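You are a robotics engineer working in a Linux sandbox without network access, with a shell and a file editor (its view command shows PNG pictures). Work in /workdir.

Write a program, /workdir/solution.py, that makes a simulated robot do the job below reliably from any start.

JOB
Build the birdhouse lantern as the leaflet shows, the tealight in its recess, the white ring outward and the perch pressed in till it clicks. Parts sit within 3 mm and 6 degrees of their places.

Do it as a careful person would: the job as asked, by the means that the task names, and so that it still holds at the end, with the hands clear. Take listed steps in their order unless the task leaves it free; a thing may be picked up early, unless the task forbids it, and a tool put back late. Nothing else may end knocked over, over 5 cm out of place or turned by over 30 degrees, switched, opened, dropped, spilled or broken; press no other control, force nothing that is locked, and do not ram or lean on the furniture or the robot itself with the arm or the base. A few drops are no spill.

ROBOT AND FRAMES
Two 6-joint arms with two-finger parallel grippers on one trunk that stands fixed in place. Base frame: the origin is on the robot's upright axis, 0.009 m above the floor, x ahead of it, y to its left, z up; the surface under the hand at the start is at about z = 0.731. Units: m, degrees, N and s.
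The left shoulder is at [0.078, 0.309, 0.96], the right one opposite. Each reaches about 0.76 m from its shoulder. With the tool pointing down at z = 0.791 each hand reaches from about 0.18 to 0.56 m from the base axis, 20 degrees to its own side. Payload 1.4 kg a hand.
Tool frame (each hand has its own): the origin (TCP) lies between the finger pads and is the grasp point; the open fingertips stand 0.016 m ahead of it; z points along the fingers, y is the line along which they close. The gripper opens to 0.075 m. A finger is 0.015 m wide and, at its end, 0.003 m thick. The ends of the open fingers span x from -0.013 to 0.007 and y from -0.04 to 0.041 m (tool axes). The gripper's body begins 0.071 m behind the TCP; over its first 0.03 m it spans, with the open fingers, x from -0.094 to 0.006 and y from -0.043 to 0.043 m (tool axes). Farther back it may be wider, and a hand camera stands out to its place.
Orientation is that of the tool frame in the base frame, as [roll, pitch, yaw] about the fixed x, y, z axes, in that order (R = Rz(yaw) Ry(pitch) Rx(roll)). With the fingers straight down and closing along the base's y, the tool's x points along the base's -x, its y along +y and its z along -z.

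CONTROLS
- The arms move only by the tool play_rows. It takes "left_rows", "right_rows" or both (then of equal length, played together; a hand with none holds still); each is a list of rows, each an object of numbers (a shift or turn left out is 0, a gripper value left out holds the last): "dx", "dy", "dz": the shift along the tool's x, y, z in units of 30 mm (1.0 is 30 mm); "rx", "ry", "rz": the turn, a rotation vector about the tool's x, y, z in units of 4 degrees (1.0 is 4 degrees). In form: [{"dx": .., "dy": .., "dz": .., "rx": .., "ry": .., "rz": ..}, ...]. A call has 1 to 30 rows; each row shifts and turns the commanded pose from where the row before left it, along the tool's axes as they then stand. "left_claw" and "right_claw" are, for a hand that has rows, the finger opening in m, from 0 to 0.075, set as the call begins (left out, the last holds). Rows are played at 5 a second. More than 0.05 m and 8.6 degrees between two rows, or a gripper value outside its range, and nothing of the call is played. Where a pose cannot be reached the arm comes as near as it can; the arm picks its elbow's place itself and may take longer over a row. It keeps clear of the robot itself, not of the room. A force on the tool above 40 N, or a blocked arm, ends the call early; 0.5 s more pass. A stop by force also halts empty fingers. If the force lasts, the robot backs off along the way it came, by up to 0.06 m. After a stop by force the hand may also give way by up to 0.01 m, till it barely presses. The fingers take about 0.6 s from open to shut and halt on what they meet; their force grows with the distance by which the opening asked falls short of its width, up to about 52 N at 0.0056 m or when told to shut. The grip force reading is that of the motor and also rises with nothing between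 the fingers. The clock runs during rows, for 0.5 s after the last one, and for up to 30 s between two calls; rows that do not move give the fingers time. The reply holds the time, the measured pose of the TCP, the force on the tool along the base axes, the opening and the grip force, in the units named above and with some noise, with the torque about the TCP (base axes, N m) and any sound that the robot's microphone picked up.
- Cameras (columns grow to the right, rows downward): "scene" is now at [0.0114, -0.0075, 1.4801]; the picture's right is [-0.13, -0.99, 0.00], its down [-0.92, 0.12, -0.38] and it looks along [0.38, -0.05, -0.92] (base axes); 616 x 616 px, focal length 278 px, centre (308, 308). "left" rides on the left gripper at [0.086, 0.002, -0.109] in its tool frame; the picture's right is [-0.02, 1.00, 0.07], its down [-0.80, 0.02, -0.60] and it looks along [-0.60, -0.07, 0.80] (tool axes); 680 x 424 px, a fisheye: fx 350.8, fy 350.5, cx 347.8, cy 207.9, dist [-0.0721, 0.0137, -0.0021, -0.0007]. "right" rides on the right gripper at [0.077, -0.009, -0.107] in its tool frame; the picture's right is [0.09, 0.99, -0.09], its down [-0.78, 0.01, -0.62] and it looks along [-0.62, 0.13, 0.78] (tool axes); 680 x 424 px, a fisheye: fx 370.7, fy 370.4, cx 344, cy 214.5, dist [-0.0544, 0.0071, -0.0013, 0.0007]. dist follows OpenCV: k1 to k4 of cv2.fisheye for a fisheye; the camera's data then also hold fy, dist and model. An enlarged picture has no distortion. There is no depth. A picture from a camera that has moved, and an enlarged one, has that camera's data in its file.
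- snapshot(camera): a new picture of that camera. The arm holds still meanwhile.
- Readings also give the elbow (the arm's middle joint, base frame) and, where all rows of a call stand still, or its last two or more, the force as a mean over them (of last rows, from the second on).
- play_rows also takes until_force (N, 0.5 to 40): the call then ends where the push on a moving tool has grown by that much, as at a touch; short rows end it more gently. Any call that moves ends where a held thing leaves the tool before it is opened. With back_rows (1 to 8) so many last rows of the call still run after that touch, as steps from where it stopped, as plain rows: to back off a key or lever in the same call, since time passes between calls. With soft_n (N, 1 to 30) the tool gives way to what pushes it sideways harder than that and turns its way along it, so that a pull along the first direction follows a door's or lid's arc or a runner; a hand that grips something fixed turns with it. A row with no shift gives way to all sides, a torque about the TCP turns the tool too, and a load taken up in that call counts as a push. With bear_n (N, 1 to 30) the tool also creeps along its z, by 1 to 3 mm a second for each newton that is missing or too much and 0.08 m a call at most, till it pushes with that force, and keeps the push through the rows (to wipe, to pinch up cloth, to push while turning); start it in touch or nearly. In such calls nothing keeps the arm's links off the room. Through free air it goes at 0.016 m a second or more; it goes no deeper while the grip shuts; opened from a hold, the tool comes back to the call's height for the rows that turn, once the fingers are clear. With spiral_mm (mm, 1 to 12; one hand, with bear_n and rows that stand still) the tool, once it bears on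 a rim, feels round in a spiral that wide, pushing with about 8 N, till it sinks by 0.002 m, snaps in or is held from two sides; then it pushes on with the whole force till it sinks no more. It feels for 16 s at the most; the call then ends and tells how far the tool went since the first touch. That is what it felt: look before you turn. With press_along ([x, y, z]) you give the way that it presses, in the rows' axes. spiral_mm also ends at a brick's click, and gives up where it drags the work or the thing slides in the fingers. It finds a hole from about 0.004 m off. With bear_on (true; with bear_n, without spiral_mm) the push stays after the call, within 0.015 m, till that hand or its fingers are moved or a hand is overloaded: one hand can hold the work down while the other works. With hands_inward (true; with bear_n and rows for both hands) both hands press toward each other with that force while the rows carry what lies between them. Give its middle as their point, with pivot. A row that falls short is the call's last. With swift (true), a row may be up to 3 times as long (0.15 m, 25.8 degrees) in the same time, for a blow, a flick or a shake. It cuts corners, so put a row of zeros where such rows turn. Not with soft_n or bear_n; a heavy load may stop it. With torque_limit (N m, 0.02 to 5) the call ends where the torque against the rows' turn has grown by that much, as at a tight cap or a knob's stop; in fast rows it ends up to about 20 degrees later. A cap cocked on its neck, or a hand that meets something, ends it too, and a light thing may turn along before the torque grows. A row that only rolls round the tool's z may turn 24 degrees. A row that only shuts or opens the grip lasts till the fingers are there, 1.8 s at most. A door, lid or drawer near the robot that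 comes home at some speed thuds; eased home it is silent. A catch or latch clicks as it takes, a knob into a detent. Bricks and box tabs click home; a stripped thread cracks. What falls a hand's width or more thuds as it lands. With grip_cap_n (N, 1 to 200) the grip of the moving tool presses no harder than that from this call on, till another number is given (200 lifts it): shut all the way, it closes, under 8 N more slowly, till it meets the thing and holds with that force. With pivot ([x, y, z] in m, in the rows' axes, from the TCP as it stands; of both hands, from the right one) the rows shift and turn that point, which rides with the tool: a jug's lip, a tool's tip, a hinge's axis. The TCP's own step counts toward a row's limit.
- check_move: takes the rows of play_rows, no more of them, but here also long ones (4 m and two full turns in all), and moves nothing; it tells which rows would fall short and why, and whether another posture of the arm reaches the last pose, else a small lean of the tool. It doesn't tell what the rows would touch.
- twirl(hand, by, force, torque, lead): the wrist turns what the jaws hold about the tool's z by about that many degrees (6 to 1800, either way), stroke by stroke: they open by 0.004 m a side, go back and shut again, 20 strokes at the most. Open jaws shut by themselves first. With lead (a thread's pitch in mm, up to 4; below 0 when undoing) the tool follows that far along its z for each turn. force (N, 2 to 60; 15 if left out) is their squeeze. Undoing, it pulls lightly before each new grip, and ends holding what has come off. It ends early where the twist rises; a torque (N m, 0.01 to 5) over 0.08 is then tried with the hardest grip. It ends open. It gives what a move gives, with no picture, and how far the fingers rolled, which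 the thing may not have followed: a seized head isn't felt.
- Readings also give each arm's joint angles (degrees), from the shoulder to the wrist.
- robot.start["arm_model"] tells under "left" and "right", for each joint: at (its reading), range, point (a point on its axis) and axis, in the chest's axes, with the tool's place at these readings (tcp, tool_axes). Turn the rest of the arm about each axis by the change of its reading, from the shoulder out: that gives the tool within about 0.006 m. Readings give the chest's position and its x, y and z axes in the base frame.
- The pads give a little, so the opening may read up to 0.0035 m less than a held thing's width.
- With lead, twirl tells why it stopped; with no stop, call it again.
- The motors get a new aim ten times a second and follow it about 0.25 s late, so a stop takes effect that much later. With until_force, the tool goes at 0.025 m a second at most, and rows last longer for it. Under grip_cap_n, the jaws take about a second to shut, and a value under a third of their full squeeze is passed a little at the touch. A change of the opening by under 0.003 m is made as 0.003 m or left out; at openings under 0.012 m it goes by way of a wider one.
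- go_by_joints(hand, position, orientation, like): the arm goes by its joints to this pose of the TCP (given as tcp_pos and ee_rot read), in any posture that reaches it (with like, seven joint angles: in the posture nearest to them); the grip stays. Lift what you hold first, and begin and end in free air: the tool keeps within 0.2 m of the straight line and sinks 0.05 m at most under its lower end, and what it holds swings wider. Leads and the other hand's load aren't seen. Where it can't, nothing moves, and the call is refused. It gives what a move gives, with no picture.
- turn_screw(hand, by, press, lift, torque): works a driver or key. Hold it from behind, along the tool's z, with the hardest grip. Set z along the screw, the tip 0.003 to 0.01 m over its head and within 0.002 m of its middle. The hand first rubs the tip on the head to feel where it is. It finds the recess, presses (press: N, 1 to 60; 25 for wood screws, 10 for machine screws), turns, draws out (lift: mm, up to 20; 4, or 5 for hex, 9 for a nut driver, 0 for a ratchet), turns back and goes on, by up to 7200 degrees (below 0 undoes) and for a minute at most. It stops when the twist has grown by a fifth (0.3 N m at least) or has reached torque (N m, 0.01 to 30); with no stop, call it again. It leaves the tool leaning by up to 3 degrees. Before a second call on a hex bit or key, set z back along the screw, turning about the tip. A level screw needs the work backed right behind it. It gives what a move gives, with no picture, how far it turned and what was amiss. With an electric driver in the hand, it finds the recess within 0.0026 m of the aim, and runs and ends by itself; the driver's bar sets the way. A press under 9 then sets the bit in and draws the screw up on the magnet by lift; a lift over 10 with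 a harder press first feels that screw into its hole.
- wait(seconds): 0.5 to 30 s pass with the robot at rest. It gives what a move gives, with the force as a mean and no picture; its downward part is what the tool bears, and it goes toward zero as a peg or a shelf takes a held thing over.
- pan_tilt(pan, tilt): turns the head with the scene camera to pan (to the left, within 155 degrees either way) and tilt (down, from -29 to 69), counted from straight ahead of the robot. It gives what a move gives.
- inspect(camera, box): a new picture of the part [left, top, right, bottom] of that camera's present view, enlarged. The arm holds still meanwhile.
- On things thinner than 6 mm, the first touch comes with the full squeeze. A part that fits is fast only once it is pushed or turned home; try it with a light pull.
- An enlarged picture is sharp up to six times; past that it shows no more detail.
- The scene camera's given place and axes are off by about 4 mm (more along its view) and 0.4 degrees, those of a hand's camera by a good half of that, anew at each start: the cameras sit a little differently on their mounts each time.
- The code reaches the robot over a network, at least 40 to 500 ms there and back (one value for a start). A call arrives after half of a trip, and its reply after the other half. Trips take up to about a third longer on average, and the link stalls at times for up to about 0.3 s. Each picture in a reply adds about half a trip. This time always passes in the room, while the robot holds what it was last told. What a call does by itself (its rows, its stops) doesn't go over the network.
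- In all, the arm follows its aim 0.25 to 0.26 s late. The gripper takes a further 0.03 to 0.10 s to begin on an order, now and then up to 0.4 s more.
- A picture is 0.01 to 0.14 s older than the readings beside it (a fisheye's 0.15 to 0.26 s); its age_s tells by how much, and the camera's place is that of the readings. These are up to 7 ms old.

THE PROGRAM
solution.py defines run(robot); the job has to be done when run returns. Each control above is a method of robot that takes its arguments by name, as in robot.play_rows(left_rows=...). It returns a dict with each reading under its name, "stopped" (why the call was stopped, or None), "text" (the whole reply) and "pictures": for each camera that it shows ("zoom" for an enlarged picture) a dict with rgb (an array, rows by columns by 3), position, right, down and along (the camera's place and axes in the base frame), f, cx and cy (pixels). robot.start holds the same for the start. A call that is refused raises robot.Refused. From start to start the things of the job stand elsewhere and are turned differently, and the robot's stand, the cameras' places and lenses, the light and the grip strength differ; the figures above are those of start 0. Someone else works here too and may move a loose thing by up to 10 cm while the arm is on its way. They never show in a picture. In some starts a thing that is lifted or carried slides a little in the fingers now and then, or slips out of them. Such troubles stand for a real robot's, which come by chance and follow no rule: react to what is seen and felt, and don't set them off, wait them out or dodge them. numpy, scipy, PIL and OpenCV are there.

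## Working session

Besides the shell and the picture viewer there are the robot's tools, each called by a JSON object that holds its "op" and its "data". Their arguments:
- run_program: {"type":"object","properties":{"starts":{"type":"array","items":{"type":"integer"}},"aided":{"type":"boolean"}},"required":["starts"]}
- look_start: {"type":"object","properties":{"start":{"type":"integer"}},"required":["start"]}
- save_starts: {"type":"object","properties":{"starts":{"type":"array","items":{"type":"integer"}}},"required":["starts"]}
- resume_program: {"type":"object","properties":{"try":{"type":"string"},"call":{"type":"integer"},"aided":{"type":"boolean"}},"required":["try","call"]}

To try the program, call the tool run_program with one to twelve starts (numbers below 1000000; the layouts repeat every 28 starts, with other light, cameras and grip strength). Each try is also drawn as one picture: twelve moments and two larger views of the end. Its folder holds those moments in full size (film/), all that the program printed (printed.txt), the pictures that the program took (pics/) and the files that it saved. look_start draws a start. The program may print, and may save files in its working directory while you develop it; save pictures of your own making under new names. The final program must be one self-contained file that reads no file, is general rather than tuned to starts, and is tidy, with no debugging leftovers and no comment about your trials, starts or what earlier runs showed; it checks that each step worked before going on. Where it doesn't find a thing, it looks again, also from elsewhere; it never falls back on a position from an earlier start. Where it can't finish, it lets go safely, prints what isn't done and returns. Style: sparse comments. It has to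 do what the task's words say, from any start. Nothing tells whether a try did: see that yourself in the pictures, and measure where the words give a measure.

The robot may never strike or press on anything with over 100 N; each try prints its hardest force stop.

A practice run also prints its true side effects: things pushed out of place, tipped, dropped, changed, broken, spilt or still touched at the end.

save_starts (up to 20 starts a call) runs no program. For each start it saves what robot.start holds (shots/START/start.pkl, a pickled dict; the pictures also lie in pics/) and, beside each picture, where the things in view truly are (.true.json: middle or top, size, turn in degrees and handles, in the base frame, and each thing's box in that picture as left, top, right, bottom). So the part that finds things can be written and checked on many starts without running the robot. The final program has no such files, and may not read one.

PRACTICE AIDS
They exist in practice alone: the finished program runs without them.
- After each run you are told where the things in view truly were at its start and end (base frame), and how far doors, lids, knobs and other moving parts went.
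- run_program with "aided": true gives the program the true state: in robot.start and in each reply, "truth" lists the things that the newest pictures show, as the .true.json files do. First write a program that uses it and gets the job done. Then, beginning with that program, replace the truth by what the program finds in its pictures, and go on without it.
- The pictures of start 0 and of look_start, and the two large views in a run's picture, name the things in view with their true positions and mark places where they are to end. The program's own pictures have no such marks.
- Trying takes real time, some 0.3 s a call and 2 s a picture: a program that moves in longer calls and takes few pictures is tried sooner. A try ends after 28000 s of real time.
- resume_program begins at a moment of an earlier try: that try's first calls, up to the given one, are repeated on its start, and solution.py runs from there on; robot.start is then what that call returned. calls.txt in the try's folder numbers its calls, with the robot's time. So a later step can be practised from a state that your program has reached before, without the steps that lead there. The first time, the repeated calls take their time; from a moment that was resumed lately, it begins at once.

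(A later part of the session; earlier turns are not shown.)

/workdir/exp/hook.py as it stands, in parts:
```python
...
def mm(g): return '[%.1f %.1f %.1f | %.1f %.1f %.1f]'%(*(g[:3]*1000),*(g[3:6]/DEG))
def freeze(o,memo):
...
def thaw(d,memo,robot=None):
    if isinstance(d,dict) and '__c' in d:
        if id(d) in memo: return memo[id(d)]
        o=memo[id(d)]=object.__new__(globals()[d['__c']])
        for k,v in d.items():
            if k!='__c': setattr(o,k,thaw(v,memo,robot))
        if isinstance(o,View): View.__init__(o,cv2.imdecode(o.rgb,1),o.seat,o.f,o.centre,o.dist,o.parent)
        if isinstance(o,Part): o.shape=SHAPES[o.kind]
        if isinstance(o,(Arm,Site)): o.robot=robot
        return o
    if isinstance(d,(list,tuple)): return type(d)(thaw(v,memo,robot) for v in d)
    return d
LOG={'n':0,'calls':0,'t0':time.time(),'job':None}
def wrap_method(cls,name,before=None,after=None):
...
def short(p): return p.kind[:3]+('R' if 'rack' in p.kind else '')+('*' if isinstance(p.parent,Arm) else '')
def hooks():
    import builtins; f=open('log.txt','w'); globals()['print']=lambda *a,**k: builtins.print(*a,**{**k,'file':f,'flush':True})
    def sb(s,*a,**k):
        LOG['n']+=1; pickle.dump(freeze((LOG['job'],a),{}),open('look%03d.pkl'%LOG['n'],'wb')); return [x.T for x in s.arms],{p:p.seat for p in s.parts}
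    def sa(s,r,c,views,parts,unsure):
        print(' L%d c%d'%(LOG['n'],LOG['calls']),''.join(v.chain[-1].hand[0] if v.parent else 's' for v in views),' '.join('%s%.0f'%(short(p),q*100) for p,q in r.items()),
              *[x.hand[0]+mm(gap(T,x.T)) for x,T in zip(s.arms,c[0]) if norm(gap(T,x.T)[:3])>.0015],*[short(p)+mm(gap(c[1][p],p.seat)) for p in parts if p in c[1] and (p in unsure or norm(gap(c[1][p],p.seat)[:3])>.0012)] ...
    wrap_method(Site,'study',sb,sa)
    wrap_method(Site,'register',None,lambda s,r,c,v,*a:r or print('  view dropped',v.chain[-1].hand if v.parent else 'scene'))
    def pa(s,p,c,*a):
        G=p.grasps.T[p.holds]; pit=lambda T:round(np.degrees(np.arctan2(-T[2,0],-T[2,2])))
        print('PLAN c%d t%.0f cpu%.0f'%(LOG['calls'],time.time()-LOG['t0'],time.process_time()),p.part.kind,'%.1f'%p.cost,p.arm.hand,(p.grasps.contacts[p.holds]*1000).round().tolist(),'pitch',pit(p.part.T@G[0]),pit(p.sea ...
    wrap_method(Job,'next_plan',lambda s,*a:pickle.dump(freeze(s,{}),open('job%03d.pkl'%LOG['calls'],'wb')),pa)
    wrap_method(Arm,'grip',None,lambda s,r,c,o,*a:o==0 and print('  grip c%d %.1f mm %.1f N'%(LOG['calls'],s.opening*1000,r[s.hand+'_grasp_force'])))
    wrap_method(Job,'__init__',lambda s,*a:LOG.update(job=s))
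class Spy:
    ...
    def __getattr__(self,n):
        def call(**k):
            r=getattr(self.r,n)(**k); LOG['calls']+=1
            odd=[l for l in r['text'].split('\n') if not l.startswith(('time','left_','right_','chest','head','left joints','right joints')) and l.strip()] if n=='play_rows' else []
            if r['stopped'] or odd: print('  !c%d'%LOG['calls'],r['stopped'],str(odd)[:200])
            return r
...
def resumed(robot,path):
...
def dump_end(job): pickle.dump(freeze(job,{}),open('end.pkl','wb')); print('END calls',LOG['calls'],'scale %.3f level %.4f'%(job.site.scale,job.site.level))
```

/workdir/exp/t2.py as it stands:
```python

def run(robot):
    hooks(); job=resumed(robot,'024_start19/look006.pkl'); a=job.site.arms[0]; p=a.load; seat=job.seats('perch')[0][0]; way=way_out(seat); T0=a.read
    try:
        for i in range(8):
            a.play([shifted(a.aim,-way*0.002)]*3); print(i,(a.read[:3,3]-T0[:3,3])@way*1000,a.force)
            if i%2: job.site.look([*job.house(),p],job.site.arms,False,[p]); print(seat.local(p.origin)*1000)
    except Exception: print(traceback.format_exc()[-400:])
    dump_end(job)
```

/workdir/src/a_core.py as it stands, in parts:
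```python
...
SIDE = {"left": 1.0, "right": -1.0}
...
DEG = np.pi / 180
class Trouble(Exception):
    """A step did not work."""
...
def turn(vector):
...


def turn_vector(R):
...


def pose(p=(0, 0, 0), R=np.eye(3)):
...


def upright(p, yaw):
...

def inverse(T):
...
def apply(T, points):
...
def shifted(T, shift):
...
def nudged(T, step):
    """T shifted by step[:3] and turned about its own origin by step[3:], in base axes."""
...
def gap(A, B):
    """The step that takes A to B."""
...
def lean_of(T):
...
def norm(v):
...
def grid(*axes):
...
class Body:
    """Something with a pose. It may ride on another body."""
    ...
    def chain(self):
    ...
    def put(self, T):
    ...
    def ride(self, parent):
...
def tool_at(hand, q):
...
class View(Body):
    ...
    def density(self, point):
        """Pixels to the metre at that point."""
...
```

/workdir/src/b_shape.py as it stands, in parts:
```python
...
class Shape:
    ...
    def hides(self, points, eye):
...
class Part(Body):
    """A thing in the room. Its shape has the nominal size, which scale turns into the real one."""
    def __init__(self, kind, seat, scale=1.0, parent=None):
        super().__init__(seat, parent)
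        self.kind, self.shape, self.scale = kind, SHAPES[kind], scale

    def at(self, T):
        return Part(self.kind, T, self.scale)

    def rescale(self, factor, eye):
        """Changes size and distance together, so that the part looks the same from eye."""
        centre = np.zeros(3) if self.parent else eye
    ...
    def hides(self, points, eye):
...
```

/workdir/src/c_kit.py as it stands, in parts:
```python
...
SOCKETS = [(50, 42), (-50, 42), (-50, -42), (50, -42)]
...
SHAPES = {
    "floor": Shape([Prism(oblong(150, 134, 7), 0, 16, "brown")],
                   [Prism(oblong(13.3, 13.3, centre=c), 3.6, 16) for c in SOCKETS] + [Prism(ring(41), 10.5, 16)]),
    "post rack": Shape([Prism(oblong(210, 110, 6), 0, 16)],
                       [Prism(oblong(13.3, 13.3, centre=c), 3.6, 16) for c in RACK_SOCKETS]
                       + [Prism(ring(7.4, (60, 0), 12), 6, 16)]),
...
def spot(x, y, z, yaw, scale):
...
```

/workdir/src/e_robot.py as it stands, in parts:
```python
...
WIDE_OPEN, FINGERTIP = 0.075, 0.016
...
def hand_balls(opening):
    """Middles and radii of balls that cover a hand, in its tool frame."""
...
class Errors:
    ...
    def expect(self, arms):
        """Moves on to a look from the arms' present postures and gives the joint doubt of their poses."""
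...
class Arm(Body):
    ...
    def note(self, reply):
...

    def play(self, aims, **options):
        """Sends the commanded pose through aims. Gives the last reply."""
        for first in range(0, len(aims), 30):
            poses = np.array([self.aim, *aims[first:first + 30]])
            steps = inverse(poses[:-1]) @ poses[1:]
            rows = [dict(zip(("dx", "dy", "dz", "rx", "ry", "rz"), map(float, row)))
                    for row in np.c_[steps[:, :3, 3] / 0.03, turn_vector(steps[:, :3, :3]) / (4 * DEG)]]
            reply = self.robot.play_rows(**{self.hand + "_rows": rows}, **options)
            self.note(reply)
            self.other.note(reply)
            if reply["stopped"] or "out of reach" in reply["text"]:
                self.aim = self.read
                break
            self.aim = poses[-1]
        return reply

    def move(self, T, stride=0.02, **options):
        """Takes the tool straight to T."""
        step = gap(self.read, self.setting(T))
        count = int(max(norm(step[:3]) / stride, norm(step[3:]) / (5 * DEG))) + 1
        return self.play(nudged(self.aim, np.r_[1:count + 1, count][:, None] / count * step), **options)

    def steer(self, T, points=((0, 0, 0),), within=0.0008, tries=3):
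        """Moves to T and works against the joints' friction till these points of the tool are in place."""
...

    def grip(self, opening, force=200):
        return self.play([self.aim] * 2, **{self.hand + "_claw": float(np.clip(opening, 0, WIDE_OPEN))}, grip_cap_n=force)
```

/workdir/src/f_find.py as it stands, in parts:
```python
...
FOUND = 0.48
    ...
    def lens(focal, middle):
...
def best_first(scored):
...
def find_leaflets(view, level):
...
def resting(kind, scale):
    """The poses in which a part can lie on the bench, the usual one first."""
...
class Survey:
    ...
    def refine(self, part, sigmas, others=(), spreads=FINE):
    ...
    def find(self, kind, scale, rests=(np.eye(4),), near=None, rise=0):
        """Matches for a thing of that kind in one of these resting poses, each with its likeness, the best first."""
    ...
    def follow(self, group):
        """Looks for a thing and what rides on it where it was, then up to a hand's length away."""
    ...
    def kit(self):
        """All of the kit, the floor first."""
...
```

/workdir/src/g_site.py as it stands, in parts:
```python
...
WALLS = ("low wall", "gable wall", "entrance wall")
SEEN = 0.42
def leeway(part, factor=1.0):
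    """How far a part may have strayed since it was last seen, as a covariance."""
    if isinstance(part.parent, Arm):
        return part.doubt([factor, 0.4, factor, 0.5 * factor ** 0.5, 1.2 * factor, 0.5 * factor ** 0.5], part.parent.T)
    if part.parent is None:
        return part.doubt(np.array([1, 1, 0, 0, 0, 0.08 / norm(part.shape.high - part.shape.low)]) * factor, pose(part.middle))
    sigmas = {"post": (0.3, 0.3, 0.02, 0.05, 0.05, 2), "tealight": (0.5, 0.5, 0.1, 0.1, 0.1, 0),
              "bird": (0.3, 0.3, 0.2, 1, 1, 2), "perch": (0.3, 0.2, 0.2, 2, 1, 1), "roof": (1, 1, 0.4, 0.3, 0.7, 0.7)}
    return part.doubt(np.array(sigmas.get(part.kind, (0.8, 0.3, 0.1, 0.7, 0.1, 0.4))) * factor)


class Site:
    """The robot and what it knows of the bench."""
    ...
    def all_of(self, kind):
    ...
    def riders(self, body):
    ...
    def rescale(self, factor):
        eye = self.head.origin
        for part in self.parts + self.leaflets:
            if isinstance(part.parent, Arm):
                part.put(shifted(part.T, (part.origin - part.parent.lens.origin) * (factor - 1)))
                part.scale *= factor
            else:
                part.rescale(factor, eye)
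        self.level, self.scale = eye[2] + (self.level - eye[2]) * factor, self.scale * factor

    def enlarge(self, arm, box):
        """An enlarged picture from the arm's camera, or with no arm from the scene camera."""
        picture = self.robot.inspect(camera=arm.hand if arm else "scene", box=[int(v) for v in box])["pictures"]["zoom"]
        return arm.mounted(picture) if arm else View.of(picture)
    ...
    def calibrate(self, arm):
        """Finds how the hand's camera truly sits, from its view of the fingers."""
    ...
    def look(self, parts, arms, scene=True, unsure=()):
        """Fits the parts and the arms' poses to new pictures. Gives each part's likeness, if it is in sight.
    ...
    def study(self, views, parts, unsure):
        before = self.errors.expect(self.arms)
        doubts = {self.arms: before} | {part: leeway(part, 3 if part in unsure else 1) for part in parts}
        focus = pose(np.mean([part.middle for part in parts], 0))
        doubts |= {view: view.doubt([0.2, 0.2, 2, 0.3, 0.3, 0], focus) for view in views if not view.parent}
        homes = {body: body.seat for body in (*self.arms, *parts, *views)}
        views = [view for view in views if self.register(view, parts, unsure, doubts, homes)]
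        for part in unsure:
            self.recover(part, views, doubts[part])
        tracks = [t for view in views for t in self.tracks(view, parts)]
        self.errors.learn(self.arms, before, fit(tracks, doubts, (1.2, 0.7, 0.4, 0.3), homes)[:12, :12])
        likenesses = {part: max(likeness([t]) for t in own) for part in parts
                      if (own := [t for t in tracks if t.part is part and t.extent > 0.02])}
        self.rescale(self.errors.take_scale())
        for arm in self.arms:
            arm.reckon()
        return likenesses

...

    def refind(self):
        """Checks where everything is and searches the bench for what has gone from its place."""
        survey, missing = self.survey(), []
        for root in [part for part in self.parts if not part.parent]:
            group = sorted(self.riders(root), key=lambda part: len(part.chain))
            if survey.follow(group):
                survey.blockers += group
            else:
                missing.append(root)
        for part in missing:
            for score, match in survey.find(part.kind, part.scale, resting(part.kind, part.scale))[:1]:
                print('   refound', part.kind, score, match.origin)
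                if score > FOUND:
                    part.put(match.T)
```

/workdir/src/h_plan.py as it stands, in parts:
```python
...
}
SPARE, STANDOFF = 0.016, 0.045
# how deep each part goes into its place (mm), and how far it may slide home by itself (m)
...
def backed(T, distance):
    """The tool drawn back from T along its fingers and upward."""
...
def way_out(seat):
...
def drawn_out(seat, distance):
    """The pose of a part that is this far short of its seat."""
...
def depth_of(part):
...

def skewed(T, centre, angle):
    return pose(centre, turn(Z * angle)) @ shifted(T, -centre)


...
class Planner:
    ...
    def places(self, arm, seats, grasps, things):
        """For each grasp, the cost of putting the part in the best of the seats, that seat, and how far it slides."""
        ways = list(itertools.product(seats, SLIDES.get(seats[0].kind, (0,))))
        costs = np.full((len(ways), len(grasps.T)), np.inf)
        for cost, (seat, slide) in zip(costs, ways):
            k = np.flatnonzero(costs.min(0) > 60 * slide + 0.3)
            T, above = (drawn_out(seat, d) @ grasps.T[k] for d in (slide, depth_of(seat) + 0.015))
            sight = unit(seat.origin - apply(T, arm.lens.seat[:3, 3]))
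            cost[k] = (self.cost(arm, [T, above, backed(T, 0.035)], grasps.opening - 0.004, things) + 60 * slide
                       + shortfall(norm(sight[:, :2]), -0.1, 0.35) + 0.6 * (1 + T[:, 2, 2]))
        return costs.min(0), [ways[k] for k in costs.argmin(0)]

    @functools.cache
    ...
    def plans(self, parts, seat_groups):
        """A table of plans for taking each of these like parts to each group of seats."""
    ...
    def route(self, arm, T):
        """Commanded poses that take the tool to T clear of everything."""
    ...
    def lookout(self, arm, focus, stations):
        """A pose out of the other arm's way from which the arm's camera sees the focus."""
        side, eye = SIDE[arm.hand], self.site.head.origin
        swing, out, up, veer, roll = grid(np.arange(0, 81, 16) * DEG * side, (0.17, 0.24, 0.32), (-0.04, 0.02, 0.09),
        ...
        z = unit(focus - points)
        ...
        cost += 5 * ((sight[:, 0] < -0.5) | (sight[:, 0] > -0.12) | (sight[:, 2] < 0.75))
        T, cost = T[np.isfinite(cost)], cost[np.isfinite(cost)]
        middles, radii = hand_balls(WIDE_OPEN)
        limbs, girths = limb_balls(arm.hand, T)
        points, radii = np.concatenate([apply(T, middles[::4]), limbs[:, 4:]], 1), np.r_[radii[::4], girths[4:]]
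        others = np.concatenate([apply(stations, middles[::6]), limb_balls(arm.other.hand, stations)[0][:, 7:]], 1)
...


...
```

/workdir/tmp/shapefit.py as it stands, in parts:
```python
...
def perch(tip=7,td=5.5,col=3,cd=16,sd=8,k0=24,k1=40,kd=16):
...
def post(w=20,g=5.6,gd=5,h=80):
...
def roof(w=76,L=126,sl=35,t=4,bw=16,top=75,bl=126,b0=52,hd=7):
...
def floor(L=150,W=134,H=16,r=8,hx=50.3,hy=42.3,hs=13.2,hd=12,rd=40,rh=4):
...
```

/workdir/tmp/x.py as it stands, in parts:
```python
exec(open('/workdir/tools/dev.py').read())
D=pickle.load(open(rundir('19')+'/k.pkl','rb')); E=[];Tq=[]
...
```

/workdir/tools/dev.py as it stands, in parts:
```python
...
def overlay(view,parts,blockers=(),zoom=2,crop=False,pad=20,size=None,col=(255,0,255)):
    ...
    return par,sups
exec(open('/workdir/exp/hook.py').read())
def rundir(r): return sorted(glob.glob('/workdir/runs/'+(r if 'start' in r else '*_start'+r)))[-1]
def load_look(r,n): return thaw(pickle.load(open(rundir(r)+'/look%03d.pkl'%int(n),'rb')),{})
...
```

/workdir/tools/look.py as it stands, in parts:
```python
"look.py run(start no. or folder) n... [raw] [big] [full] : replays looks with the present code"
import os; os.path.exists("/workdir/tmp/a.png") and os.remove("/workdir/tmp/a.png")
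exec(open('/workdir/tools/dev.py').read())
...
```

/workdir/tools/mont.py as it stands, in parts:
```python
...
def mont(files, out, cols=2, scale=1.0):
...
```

```bash
cd /workdir && cat > src/i_job.py <<'E'


# ---------------------------------------------------------------- the job

ORDER = ("tealight", "post", "low wall", "entrance wall", "gable wall", "perch", "roof", "bird")
TIPS = {"post": [(0, 0, -11)], "low wall": [(-34, 0, 0), (34, 0, 0)], "gable wall": [(-42, 0, 0), (42, 0, 0)],
        "entrance wall": [(-42, 0, 0), (42, 0, 0)], "roof": [(0, -42, 51), (0, 42, 51)], "perch": [(7, 0, 0)]}
PECKS = np.array([(0, 0, 0)] * 3 + [(0, 1, 0), (0, -1, 0), (1, 0, 0), (-1, 0, 0), (0, 2, 0), (0, -2, 0)]) * 0.0006
MOST_SETBACKS, MOST_PUSH = 14, 33


def squeeze_for(part):
    return 6 if part.kind == "tealight" else 200


def tips_of(part):
    """The points of a part that go into its place first."""
    return np.array(TIPS.get(part.kind, [(0, 0, 0)])) * part.scale / 1000


def sits_in(part, seat, within=0.0025):
    miss = gap(seat.T, part.T)
    twist = {"tealight": Z, "perch": way_out(seat)}.get(part.kind, 0 * Z)
    return norm(miss[:3]) < within and norm(miss[3:] - twist * (miss[3:] @ twist)) < within * 2000 * DEG


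class Job:
    def __init__(self, robot):
        self.site = Site(robot)
        self.planner = Planner(self.site)
        self.floor, self.front = None, 0

    # ---- where things belong

    def seats(self, kind):
        """The places for parts of that kind, each as the group of its equally good seats."""
        front, (wall,), (roof,) = self.front, self.site.all_of("entrance wall"), self.site.all_of("roof")
        parent = {"perch": wall, "bird": roof}.get(kind, self.floor)
        spots = {
            "tealight": [[(0, 0, 10.5, yaw) for yaw in range(0, 360, 45)]],
            "post": [[(x, y, 16, 180 + 90 * k)] for k, (x, y) in enumerate(SOCKETS)],
            "low wall": [[(x, 0, 16, yaw) for yaw in (90, -90)] for x in (50, -50)],
            "entrance wall": [[(0, 42 * front, 16, 90 + 90 * front)]],
            "gable wall": [[(0, -42 * front, 16, yaw) for yaw in (0, 180)]],
            "perch": [[(0, -2, 40, 90)]],
            "roof": [[(0, 0, 88.8, yaw) for yaw in (0, 180)]],
            "bird": [[(0, 0, 62, 0 if wall.T[:3, 0] @ roof.T[:3, 0] > 0 else 180)]],
        }[kind]
        rolls = pose(R=turn(np.arange(0, 360, 60 if kind == "perch" else 360)[:, None] * DEG * X))
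        return [[Part(kind, spot(*place, parent.scale) @ roll, parent.scale, parent) for place in group for roll in rolls]
                for group in spots]

    def house(self):
        return self.site.riders(self.floor)

    def loose(self, kind):
        return [part for part in self.site.all_of(kind) if self.floor not in part.chain]

    def free_seats(self, kind):
        return [group for group in self.seats(kind)
                if all(norm(part.origin - group[0].origin) > 0.01 for part in self.house() if part.kind == kind)]

    def next_plan(self, kind):
        loose, free = self.loose(kind), self.free_seats(kind)
        table = self.planner.plans([p for p in loose if isinstance(p.parent, Arm)] or loose, free)
        matchings = [[row[k] for row, k in zip(table, order)] for order in itertools.permutations(range(len(free)), len(table))]
        return min(min(matchings, key=lambda plans: sum(min(p.cost, 15) for p in plans)), key=lambda p: p.cost)

    def rehearse(self, front):
        """The cost of the last steps with the entrance on that side of the floor."""
        self.front, total = front, 0
        before = [(part, part.parent, part.seat) for part in self.site.parts]
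        for kind in ORDER[3:]:
            total += min(self.next_plan(kind).cost, 30)
            (part,), seat = self.site.all_of(kind), self.seats(kind)[0][0]
            part.parent, part.seat = seat.parent, seat.seat
        for part, part.parent, part.seat in before:
            pass
        return total

    # ---- moving and taking

    def travel(self, arm, T):
        if norm(gap(arm.T, T)) > 0.002:
            if arm.play(self.planner.route(arm, T))["stopped"]:
                raise Trouble(f"the {arm.hand} arm met something on its way")
            arm.aim = nudged(arm.aim, 0.3 * gap(arm.aim, arm.read))

    def make_way(self, arm, focus, stations):
        """Sends the other hand to where it can watch the focus while this one goes through the stations."""
        self.travel(arm.other, self.planner.lookout(arm.other, focus, np.array([arm.T, *stations])))

    def park(self):
        for arm in self.site.arms:
            self.travel(arm, tool_at(arm.hand, np.array([82 * SIDE[arm.hand], -20, 18, -20, 0, 0]) * DEG))

    def take(self, arm, part, grasps, k, skew=0.0):
        """Brings the open fingers round the part and shuts them."""
        def goal():
            return skewed(part.T @ grasps.T[k], apply(part.T, grasps.contacts[k]), skew)

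        held = isinstance(part.parent, Arm)
        around_it = [part] if held else self.site.riders(part.chain[-1])
        arm.grip(grasps.opening + abs(skew) * 0.057)
        self.travel(arm, goal() @ pose(-Z * STANDOFF) if held else backed(goal(), STANDOFF))
        if self.site.look(around_it, self.site.arms if held else [arm], not held, [part]).get(part, 0) < SEEN:
            raise Trouble(f"the {part.kind} is not where it was")
        arm.move(goal() @ pose(-Z * 0.025) if held else backed(goal(), 0.025))
        self.site.look(around_it, self.site.arms if held else [arm], False)
        arm.steer(goal())
        arm.grip(0, 4 if abs(skew) > 6 * DEG else squeeze_for(part))
        if not max(grasps.widths[k] - 0.0045, 0.001) < arm.opening < grasps.widths[k] + 0.004 + 0.03 * abs(skew):
            raise Trouble(f"the fingers missed the {part.kind}")
        if held:
            part.parent.load = None
        else:
            part.source = Part(part.kind, part.seat, part.scale, part.parent)
        arm.load, part.parent, part.seat, part.home = part, arm, inverse(grasps.T[k]), None

    def fetch(self, plan):
        """Picks the part up and passes it on as planned. Gives the arm that then holds it."""
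        arm, part, grasps = plan.arm, plan.part, plan.grasps
        if part.parent is not arm:
            places = [part] if plan.meetings else [part, plan.seat]
            self.make_way(arm, entry_of(plan.seat), [place.T @ grasps.T[plan.holds[0]] for place in places])
            self.take(arm, part, grasps, plan.holds[0], plan.skew)
            arm.move(shifted(arm.T, Z * 0.025), 0.007)
            arm.grip(0, squeeze_for(part))
            self.check_hold(arm)
        for k, meeting in zip(plan.holds[1:], plan.meetings):
            self.make_way(arm, meeting[:3, 3], [meeting])
            self.travel(arm, meeting)
            self.take(arm.other, part, grasps, k)
            arm.grip(grasps.opening)
            arm.move(arm.T @ pose(-Z * STANDOFF))
            arm = arm.other
            self.check_hold(arm)
        return arm

    def check_hold(self, arm):
        part = arm.load
        if self.site.look([part], [arm], False, [part]).get(part, 1) < SEEN:
            raise Trouble(f"the {part.kind} does not sit in the hand as it should")

    # ---- putting in

    def aim_for(self, seat):
        """Sets a wall's seat between the grooves as the posts truly stand."""
        if seat.kind in WALLS:
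            posts = [part for part in self.house() if part.kind == "post"]
            grooves = np.concatenate([post.place([(0.008, 0, 0.08), (0, 0.008, 0.08)]) for post in posts])
            a, b = (grooves[norm(grooves - tip).argmin()] for tip in apply(seat.T, tips_of(seat)))
            seat.put(upright((a + b) / 2 - Z * depth_of(seat), np.arctan2(*(b - a)[1::-1])))

    def watch(self, arm, seat, scene=False):
        """Looks at the held part and the house. Gives how far the part is short of its seat."""
        part = arm.load
        seen = self.site.look([*self.house(), part], self.site.arms, scene, [part])
        if seen.pop(part, 0) < SEEN or max(seen.values(), default=0) < SEEN:
            raise Trouble(f"the {part.kind} or its place is not where it should be")
        self.aim_for(seat)
        return ((apply(part.T, tips_of(part)) - apply(seat.T, tips_of(part))) @ way_out(seat)).max()

    def enter(self, arm, seat):
        """Lines the held part up with its place and sets it a little way in."""
        part, depth, way = arm.load, depth_of(seat), way_out(seat)
        across = np.column_stack([np.cross(Z, way), Z, way]) if part.kind == "perch" else seat.T[:3, :3]
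        dip = min(0.007, 0.8 * depth)
        self.make_way(arm, entry_of(seat), [tool_for(part, seat, height) for height in (0, depth + HOVER)])
        self.travel(arm, tool_for(part, seat, depth + HOVER))
        self.watch(arm, seat, True)
        for peck in PECKS @ across.T:
            tips = apply(part.seat, tips_of(part))
            arm.steer(tool_for(part, seat, depth + 0.005), tips)
            self.watch(arm, seat, True)
            arm.steer(shifted(tool_for(part, seat, depth + 0.0015), peck), tips, 0.0003, 6)
            arm.move(shifted(tool_for(part, seat, depth - dip), peck), 0.0012, until_force=7)
            if self.watch(arm, seat) < depth - 0.4 * dip:
                return
        raise Trouble(f"the {part.kind} does not go in")

    def lower(self, arm, seat, slide):
        """Takes the part down in stages, easing it sideways where it binds."""
        part = arm.load
        for height in np.arange(depth_of(seat) - 0.02, slide + 0.008, -0.022):
            arm.ease(seat.T[:3, 1])
            arm.move(tool_for(part, seat, height), 0.005, until_force=9)
        for _ in range(5):
            arm.move(tool_for(part, seat, slide - 0.0005), 0.003, until_force=9)
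            if self.watch(arm, seat) < slide + 0.0025:
                return
            arm.ease(seat.T[:3, 0], seat.T[:3, 1])
        raise Trouble(f"the {part.kind} sticks")

    def press(self, arm, seat):
        """Pushes the perch home while the other hand backs the house."""
        part, other, (wall,) = arm.load, arm.other, self.site.all_of("gable wall")
        cost, T = self.planner.backing(other, seat, [*self.site.things, arm])
        if not np.isfinite(cost):
            raise Trouble("the house can't be held from behind")
        back = Body(inverse(wall.T) @ T, wall)
        other.grip(0)
        self.travel(other, shifted(back.T, -way_out(seat) * HOVER))
        self.watch(arm, seat)
        other.steer(shifted(back.T, -way_out(seat) * 0.002))
        goals, ways = (arm.T, back.T), np.outer((-1, 1), way_out(seat))
        clicked = False
        for _ in range(40):
            errors = np.array([gap(arm.T, goals[0]), gap(other.T, goals[1])])
            errors[:, :3] += ways * (0.002 - (errors[:, :3] * ways).sum() / 2)
            reply = arm.play(*([nudged(a.aim, 0.7 * e)] for a, e in zip((arm, other), errors)))
            clicked = "click" in reply["text"]
            LOG.setdefault('press',[]).append([(a.hand,a.aim,a.read,reply[a.hand+'_wrist_force'],reply[a.hand+'_wrist_torque']) for a in (arm,other)]); print('   press',mm(errors[0]),mm(errors[1]),(arm.force@ways[1]).round(),(other.force@ways[0]).round())
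            if clicked or reply["stopped"] or (arm.force - other.force) @ ways[1] > 2 * MOST_PUSH:
                break
        arm.play(*(nudged(a.aim, np.linspace(0.2, 1, 5)[:, None] * gap(a.aim, a.read)) for a in (arm, other)))
        other.move(shifted(other.T, -ways[1] * HOVER))
        if self.watch(arm, seat) > (0.002 if clicked else 0.0005):
            raise Trouble("the perch did not click")

    def release(self, arm, seat, opening):
        part, arm.load = arm.load, None
        part.parent, part.seat, part.home = seat.parent, seat.seat, seat.seat
        arm.grip(opening)
        arm.move(backed(arm.T, 0.035))
        if self.site.look(self.house(), self.site.arms, False, [part]).get(part, 0) < SEEN or not sits_in(part, seat):
            part.lose()
            raise Trouble(f"the {part.kind} did not stay in its place")

    def put_in(self, kind):
        if kind == "entrance wall" and not self.front:
            self.front = min((1, -1), key=self.rehearse)
        plan = self.next_plan(kind)
        if not np.isfinite(plan.cost):
            raise Trouble(f"the {kind} is out of reach")
        arm = self.fetch(plan)
        self.enter(arm, plan.seat)
        if kind == "perch":
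            self.press(arm, plan.seat)
        else:
            self.lower(arm, plan.seat, plan.slide)
        self.release(arm, plan.seat, plan.grasps.opening - 0.004)

    # ---- the course of the work

    def take_stock(self):
        site = self.site
        self.park()
        survey = site.survey()
        site.leaflets = find_leaflets(survey.wide, site.level)
        survey.blockers += site.leaflets
        site.parts = survey.kit()
        self.floor, site.scale = site.parts[0], site.parts[0].scale
        for arm in site.arms:
            site.calibrate(arm)

    def recover(self):
        """Backs off after a setback and finds out how things stand."""
        for arm in self.site.arms:
            if not arm.load:
                arm.grip(arm.opening + 0.012)
        self.park()
        self.site.refind()

    def undone(self):
        return [kind for kind in ORDER if self.loose(kind)]

    def build(self):
        self.take_stock()
        for _ in range(MOST_SETBACKS):
            try:
                while self.undone():
                    self.put_in(self.undone()[0])
                break
            except Trouble as trouble:
                print("Setback:", trouble)
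            self.recover()
        self.park()
E
python - <<'E'
p='/workdir/src/h_plan.py'; s=open(p).read()
s=s.replace("SPARE, STANDOFF = 0.016, 0.045","SPARE, STANDOFF, HOVER = 0.016, 0.045, 0.022")
s=s.replace("depth_of(seat) + 0.015))","depth_of(seat) + HOVER))")
s=s.replace('''def skewed(''','''def entry_of(seat):
    """The point where a part passes into its place."""
    return drawn_out(seat, depth_of(seat) + 0.005)[:3, 3]


def tool_for(part, seat, distance):
    """The pose of the tool that holds the part this far short of its seat."""
    return drawn_out(seat, distance) @ inverse(part.seat)


def skewed(''')
s=s.replace('''        return costs.min(0), [ways[k] for k in costs.argmin(0)]
''','''        if seats[0].kind == "perch":
            costs += self.backing(arm.other, seats[0], things)[0]
        return costs.min(0), [ways[k] for k in costs.argmin(0)]

    def backing(self, arm, seat, things):
        """The cost and the pose of setting the shut fingers against the house right behind the perch."""
        way = way_out(seat)
        heading, dip, roll = grid(range(-75, 76, 15), range(5, 81, 15), range(0, 360, 30)).T * DEG
        R = Rotation.from_euler("ZYZ", np.c_[heading + np.arctan2(way[1], way[0]), np.pi / 2 + dip, roll]).as_matrix()
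        tips = apply(pose(R=R), hand_balls(0)[0][:8])
        T = pose(seat.place((0.088, 0, 0)) - tips[np.arange(len(R)), (tips @ way).argmax(1)], R)
        cost = self.cost(arm, [shifted(T, -way * d) for d in (0.004, HOVER)], 0, things) + 0.7 * (1 - R[:, :, 2] @ way)
        return cost.min(), T[cost.argmin()]
''')
s=s.replace('''        T, cost = T[np.isfinite(cost)], cost[np.isfinite(cost)]
        middles, radii = hand_balls(WIDE_OPEN)''','''        T, cost = T[np.isfinite(cost)], cost[np.isfinite(cost)]
        lenses = apply(T, arm.lens.seat[:3, 3])
        cost += np.any([part.hides(focus + 0 * lenses, lenses) for part in self.site.parts], 0)
        middles, radii = hand_balls(WIDE_OPEN)''')
open(p,'w').write(s)

p='/workdir/src/b_shape.py'; s=open(p).read()
s=s.replace('''        self.kind, self.shape, self.scale = kind, SHAPES[kind], scale
''','''        self.kind, self.shape, self.scale = kind, SHAPES[kind], scale
        self.home, self.source, self.lost = None, None, False

    def lose(self):
        self.ride(None)
        self.home, self.lost = None, True
''')
s=s.replace('''self.scale * factor

    def place''','''self.scale * factor
        if self.home is not None:
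            self.home = pose(self.home[:3, 3] * factor, self.home[:3, :3])

    def place''')
open(p,'w').write(s)

p='/workdir/src/e_robot.py'; s=open(p).read()
a=s.index("    def play(self"); b=s.index("    def move(self")
s=s[:a]+'''    def rows(self, aims):
        poses = np.array([self.aim, *aims])
        steps, self.aim = inverse(poses[:-1]) @ poses[1:], poses[-1]
        return [dict(zip(("dx", "dy", "dz", "rx", "ry", "rz"), map(float, row)))
                for row in np.c_[steps[:, :3, 3] / 0.03, turn_vector(steps[:, :3, :3]) / (4 * DEG)]]

    def play(self, *paths, **options):
        """Sends the commanded pose along a path, and that of the other arm along a second. Gives the last reply."""
        arms = (self, self.other)
        for first in range(0, len(paths[0]), 30):
            rows = {arm.hand + "_rows": arm.rows(path[first:first + 30]) for arm, path in zip(arms, paths)}
            reply = self.robot.play_rows(**rows, **options)
            cut = reply["stopped"] or "out of reach" in reply["text"]
            for arm in arms:
                arm.note(reply)
                if cut and arm.hand + "_rows" in rows:
                    arm.aim = arm.read
            for arm in arms:
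                if arm.load and (arm.opening < 0.001 or arm is self and "left the tool" in str(reply["stopped"])):
                    part, arm.load = arm.load, None
                    part.lose()
                    raise Trouble(f"the {part.kind} slipped out of the fingers")
            if cut:
                break
        return reply

'''+s[b:]
s=s.replace('''    def grip(self''','''    def ease(self, *ways):
        """Rocks the tool a little along each of these directions."""
        self.play([shifted(self.aim, way * reach) for way in ways for reach in (0.002, -0.002, 0.0012, -0.0006, 0)])

    def grip(self''')
open(p,'w').write(s)

p='/workdir/src/g_site.py'; s=open(p).read()
s=s.replace('''        before = self.errors.expect(self.arms)
''','''        for part in parts:
            if part.home is not None:
                part.seat = nudged(part.home, gap(part.home, part.seat) / 2)
        before = self.errors.expect(self.arms)
''')
s=s.replace('"post": (0.3, 0.3, 0.02, 0.05, 0.05, 2)','"post": (0.3, 0.3, 0.05, 0.25, 0.25, 2)')
a=s.index("    def refind(self)")
s=s[:a]+'''    def refind(self):
        """Checks where everything is and searches the bench for what has gone from its place."""
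        survey = self.survey()
        for root in [part for part in self.parts if not part.parent and not part.lost]:
            group = sorted(self.riders(root), key=lambda part: len(part.chain))
            if survey.follow(group):
                survey.blockers += group
            else:
                root.lose()
        for part in [part for part in self.parts if part.lost]:
            matches = survey.find(part.kind, part.scale, resting(part.kind, part.scale), part.origin)
            if part.source:
                matches.append((survey.refine(part.source, [2, 1, 0.5, 2, 1, 2]), part.source))
            for score, match in best_first(matches)[:1]:
                print('   refound', part.kind, score, match.origin, lean_of(match.T) / DEG)
                if score > FOUND:
                    part.parent, part.seat, part.lost = match.parent, match.seat, False
'''
open(p,'w').write(s)

p='/workdir/exp/hook.py'; s=open(p).read()
s=s.replace("wrap_method(Job,'next_plan',lambda s,*a:pickle.dump(freeze(s,{}),open('job%03d.pkl'%LOG['calls'],'wb')),pa)","""for name in ('put_in','recover','press'): wrap_method(Job,name,lambda s,*a:pickle.dump(freeze((s,a),{}),open('job%03d.pkl'%LOG['calls'],'wb')))
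    wrap_method(Job,'fetch',lambda s,p:pa(s,p,0))
    wrap_method(Job,'rehearse',None,lambda s,r,c,f:print('front',f,round(r,1)))
    def wa(s,r,c,arm,seat,*a):
        part=arm.load; way=way_out(seat); F=np.column_stack([np.cross(Z, way), Z, way]) if part.kind == "perch" else seat.T[:3, :3]
        miss=apply(part.T, tips_of(part)) - apply(seat.T, tips_of(part))
        print('   miss',*(((miss-way*depth_of(seat))@F)*1000).round(1).tolist(),(gap(seat.T, part.T)[3:]@F/DEG).round(1).tolist(),(arm.force@F).round().astype(int).tolist())
    wrap_method(Job,'watch',None,wa)""")
s=s.replace("        if isinstance(o,Part): o.shape=SHAPES[o.kind]","        if isinstance(o,Part): o.__dict__={**Part(o.kind,o.seat).__dict__,**o.__dict__}")
s=s.replace("if r['stopped'] or odd: print('  !c%d'%LOG['calls'],r['stopped'],str(odd)[:200])","if r['stopped'] or odd: print('  !c%d'%LOG['calls'],' '.join(odd).replace('approached as far as the arm can','')[:170])")
s+='''def run(robot):
    hooks(); job=Job(Spy(robot)); globals()['MOST_SETBACKS']=5
    try: job.build()
    except Exception: print(traceback.format_exc()[-600:])
    print('UNDONE',job.undone()); dump_end(job); pickle.dump(LOG.get('press'),open('press.pkl','wb'))
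'''
open(p,'w').write(s)
open('/workdir/exp/t2.py','w').write('''
def run(robot):
    hooks(); job=resumed(robot,'023_start19/look069.pkl'); LOG['calls']=388
    try:
        for kind in ['perch','roof','bird']: job.put_in(kind)
    except Exception: print(traceback.format_exc()[-400:])
    dump_end(job); pickle.dump(LOG.get('press'),open('press.pkl','wb'))
''')
E
cat > tools/log.sh <<'E'
#!/bin/bash
# log.sh <start|folder> : condensed log
d=$(ls -d /workdir/runs/*_start$1 /workdir/runs/$1 2>/dev/null | tail -1); sed 's/ pos[89][0-9]//g; s/ low[6-9][0-9]//g; s/ flo[89][0-9]//; s/ tea[4-9][0-9]//; s/-0\.0\b/0/g; s/\b0\.0\b/0/g; s/, / /g' $d/log.txt | cut -c1-${W:-170}
E
chmod +x tools/log.sh; tools/build.sh src/*.py exp/hook.py exp/t2.py
```

```text
1917 solution.py
```

{"op": "resume_program", "data": {"try": "023_start19", "call": 388}}

```text
start 19: the program ran to its end; ended at 687 s after 65 calls; force stops 1, the hardest at 40 N; side effects: bh perch is still touched; bh front is still touched; picture: runs/027_start19/film.png
truly, at the start (base frame, m): birdhouse floor middle [0.273, 0.034, 0.742], turned -177.0 degrees; corner post middle [0.419, 0.256, 0.783], turned -89.0 degrees; corner post middle [0.483, 0.248, 0.783], turned -1.0 degrees; corner post middle [0.411, 0.197, 0.783], turned 178.0 degrees; corner post middle [0.476, 0.189, 0.783], turned 173.0 degrees; entrance wall middle [0.556, -0.139, 0.8], turned -103.0 degrees; low wall middle [0.494, -0.125, 0.778], turned 77.0 degrees; low wall middle [0.47, -0.233, 0.778], turned 77.0 degrees; gable wall middle [0.531, -0.247, 0.8], turned -103.0 degrees; roof middle [0.262, 0.232, 0.771], turned 88.0 degrees; wooden bird middle [0.4, -0.235, 0.758], turned 10.0 degrees; battery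 tealight middle [0.447, -0.017, 0.752], turned 122.0 degrees; perch middle [0.386, -0.095, 0.741], turned -98.0 degrees; napkin holder middle [0.366, -0.484, 0.748], turned -85.0 degrees; post rack middle [0.441, 0.174, 0.742], turned -97.0 degrees; warp roller middle [0.296, 0.398, 0.749], turned -17.0 degrees
truly, at the end (base frame, m): birdhouse floor middle [0.272, 0.036, 0.742], turned -176.0 degrees; corner post middle [0.226, -0.012, 0.784], turned -176.0 degrees; corner post middle [0.319, 0.077, 0.784], turned 3.0 degrees; corner post middle [0.22, 0.07, 0.784], turned 93.0 degrees; corner post middle [0.324, -0.006, 0.784], turned -86.0 degrees; entrance wall middle [0.269, 0.071, 0.81], turned -176.0 degrees; low wall middle [0.321, 0.035, 0.791], turned 94.0 degrees; low wall middle [0.223, 0.029, 0.792], turned 94.0 degrees; gable wall middle [0.276, -0.011, 0.81], turned -176.0 degrees; roof middle [0.262, 0.232, 0.771], turned 88.0 degrees; wooden bird middle [0.4, -0.235, 0.758], turned 10.0 degrees; battery tealight middle [0.272, 0.036, 0.763], turned -51.0 degrees; post rack middle [0.441, 0.174, 0.742], turned -97.0 degrees; wall rack middle [0.514, -0.186, 0.743], turned -103.0 degrees; warp roller middle [0.296, 0.398, 0.749], turned -17.0 degrees; spring comb middle [0.441, 0.387, 0.75], turned 30.0 degrees
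```

```bash
cd /workdir && tools/log.sh 19 | head -90
```

```text
PLAN c388 t2 cpu2 perch 4.3 left [[-31.0 0 0]] pitch 20 20 skew 0 slide 0 [ 0. -2.]
 L1 c392 l per90 l[1.2 -1.2 0.8 | -0.3 -0.3 0.1] per[-1.5 0.8 0 | 0 0 -0.1]
 L2 c394 l per92
  grip c398 14.3 mm 55.8 N
  grip c400 14.3 mm 56.1 N
 L3 c401 l per*83 per*[-4.9 0.4 -2.2 | -0.1 -1.3 -0.5]
 L4 c405 slr gab91 ent95 per*76 l[3.9 -1.5 -0.2 | -0.1 -0.9 -0.2] r[-0.2 -0.3 2.2 | 0.5 -0.3 -0.4] per*[-0.3 0 0.3 | 0.3 -0.4 0]
   miss [-3.9 0.3 19.2] [0.6 -0.3 -0.6] [0 1 0]
 L5 c410 slr gab90 ent92 per*71 per*[0 0.3 0.1 | 0 -0.1 -0.3]
   miss [-0.4 -0.2 5.5] [-0.2 0.3 0.2] [0 0 1]
 L6 c416 lr gab86 ent89 per*74 per*[-0.9 -0.2 0.4 | 0.3 -0.1 0.1]
   miss [0.8 0.5 -3.3] [2.3 -0.4 0.2] [1 0 2]
  grip c417 0 mm 43.3 N
 L7 c420 lr gab83 ent71 per*75 r[1.3 -3.5 1.2 | -0.8 0.7 -0.6] flo[0 1.3 -0.2 | 0 0 -0.2] per*[-0.5 -0.1 0.8 | 0.2 0.2 0.1]
   miss [1.0 -0.4 -3.9] [2.1 -0.4 0.3] [1 0 2]
   press [0.1 -1.2 0 | 0 0 0] [0.5 2.9 0.2 | 0.3 -0.4 0.1] 2.0 1.0
   press [-0.1 -1.8 0 | -0.1 -0.1 0] [0.2 2.2 0.7 | -0.1 0.1 0.1] 1.0 1.0
   press [0.4 -1.9 0.1 | -0.2 -0.2 -0.3] [-0.2 2.1 0.6 | -0.1 0.2 0.1] 4.0 2.0
   press [0.5 -2.2 0.4 | -0.3 -0.3 -0.4] [-0.1 1.8 0.8 | 0 -0.2 -0.1] 6.0 4.0
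   press [1.2 -2.3 -0.2 | -0.6 -0.2 -0.3] [0 1.6 0.3 | 0 -0.1 -0.2] 6.0 6.0
   press [1.2 -2.3 0.1 | -0.7 -0.1 -0.3] [1.1 1.7 1.1 | 0.4 -0.6 0.1] 5.0 7.0
   press [0.5 -2.3 0.5 | -0.5 0 -0.3] [0.8 1.7 1.4 | 0.4 -0.4 0] 7.0 8.0
   press [0.4 -2.4 0.5 | -0.5 0 -0.1] [-0.4 1.4 2.8 | 1.1 -0.2 0.1] 8.0 9.0
   press [0 -2.7 0.6 | -0.4 -0.1 -0.1] [0 1.2 2.4 | 0.6 0.4 0.5] 5.0 9.0
   press [0.5 -2.8 0.5 | -0.5 -0.1 -0.1] [-0.7 1.1 0.6 | 0.7 -0.1 0] 8.0 12.0
   press [0.8 -3.3 0.1 | -0.6 -0.3 -0.1] [-0.8 0.6 1.4 | 0.4 0.1 0.3] 11.0 11.0
   press [0.7 -3.1 0.2 | -0.6 -0.3 -0.1] [0 0.8 1.3 | 0.3 0.2 0.1] 11.0 12.0
   press [1.5 -2.9 0.4 | -0.6 -0.1 -0.5] [0.1 1.0 1.9 | 0.3 0 0.5] 11.0 13.0
   press [1.5 -3.1 -0.1 | -0.9 -0.2 -0.4] [-0.1 0.8 0.8 | 0.3 0 0.1] 13.0 13.0
   press [1.3 -3.2 0.1 | -0.9 -0.2 -0.4] [-0.1 0.7 0.7 | 0.3 0 0.1] 13.0 14.0
   press [1.4 -3.1 0.3 | -0.7 -0.2 -0.3] [-0.1 0.8 0.7 | 0.3 0 0.1] 14.0 16.0
   press [1.1 -3.2 0.3 | -0.6 -0.4 -0.1] [-0.3 0.7 1.0 | 0.3 -0.1 -0.1] 13.0 15.0
   press [1.2 -3.1 0.4 | -0.5 -0.2 -0.1] [0 0.9 0.8 | 0.3 -0.2 -0.1] 20.0 15.0
   press [1.3 -2.7 0.3 | -0.5 -0.3 0.1] [0.6 1.2 1.6 | 0.1 0.1 0.3] 20.0 19.0
   press [1.1 -2.7 0.1 | -0.6 -0.5 0.1] [0.7 1.2 1.4 | 0.2 -0.1 0.3] 22.0 19.0
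   press [1.4 -2.8 0.4 | -0.6 -0.4 0] [0.3 1.1 1.0 | 0.4 -0.3 0.2] 23.0 22.0
   press [1.4 -2.8 0.6 | -0.5 -0.4 -0.1] [-0.1 1.1 0.8 | 0.4 -0.2 -0.1] 23.0 21.0
   press [1.4 -2.7 0.8 | -0.4 -0.3 -0.1] [0 1.3 0.8 | 0.4 -0.2 -0.1] 24.0 25.0
   press [1.0 -3.0 0.8 | -0.5 -0.3 -0.1] [0.3 1.0 1.2 | 0.5 -0.6 0.3] 27.0 25.0
   press [1.1 -2.9 0.6 | -0.6 -0.3 -0.1] [0.4 1.1 0.9 | 0.4 -0.3 0.3] 25.0 27.0
   press [1.2 -2.9 0.8 | -0.5 -0.2 -0.2] [0.2 1.0 1.2 | 0.3 -0.2 0.1] 31.0 29.0
  !c449 stops so far: 1 the hardest at 40 N stopped in row 1 (left hand): the force on the tool passed its limit at 40 N (the readings are from after the stop); the comma
   press [1.5 -2.5 0.1 | -0.7 -0.1 -0.3] [0 1.3 0.9 | 0.3 -0.1 0.1] 5.0 7.0
  !c450 stops so far: 1 the hardest at 40 N
  !c451 stops so far: 1 the hardest at 40 N
 L8 c453 lr gab74 ent66 pos70 pos71 per*73 r[0.1 -1.5 -0.2 | -0.2 0 -0.1] per*[0.5 -0.3 0.7 | 0.3 0.3 0.3]
   miss [0 -2.8 -6.3] [1.7 0 0.5] [-1 4 3]
                     ~~~~~~~~~~^^^^^^
  File "solution.py" line 1865 in new
    r=old(self,*a,**k)
  File "solution.py" line 1793 in put_in
    self.press(arm plan.seat)
    ~~~~~~~~~~^^^^^^^^^^^^^^^^
  File "solution.py" line 1865 in new
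    r=old(self,*a,**k)
  File "solution.py" line 1773 in press
    raise Trouble("the perch did not click")
<run_path>.Trouble: the perch did not click

END calls 453 scale 0.984 level 0.7339
```

```bash
cd /workdir && cat > tools/near.py <<'E'
"near.py run kind[,kind] n:cams ... [bare] [raw] [sNNN] [pNN]: crops round parts"
import os; os.path.exists("/workdir/tmp/a.png") and os.remove("/workdir/tmp/a.png")
exec(open('/workdir/tools/dev.py').read())
A=sys.argv[3:]; ims=[]; size=([int(a[1:]) for a in A if a[0]=='s']+[390])[0]; pad=([int(a[1:]) for a in A if a[0]=='p']+[12])[0]
for a in [a for a in A if ':' in a]:
    n,c=a.split(':'); job,(views,parts,unsure)=load_look(sys.argv[1],n); s=job.site
    if 'raw' not in A: s.study(views,parts,unsure)
    ps=[p for p in parts if short(p) in sys.argv[2].split(',') or short(p)[:3] in sys.argv[2].split(',')]
    for v in views:
        if (v.chain[-1].hand[0] if v.parent else 's') in c:
            im=overlay(v,[] if 'bare' in A else parts,[*s.things,*s.arms],size=size,crop=ps,pad=pad/1000*v.density(ps[0].middle),col=(255,255,0) if 'cyan' in A else (255,0,255)); cv2.putText(im,n,(3,16),0,.6,(255,0,0),2); ims.append(im)
mont(ims,'/workdir/tmp/a.png',min(len(ims),1560//size))
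E
python tools/near.py 19 per 2:l 3:l 4:l 5:ls 6:l 8:l cyan s500
```

```text
(no output)
```

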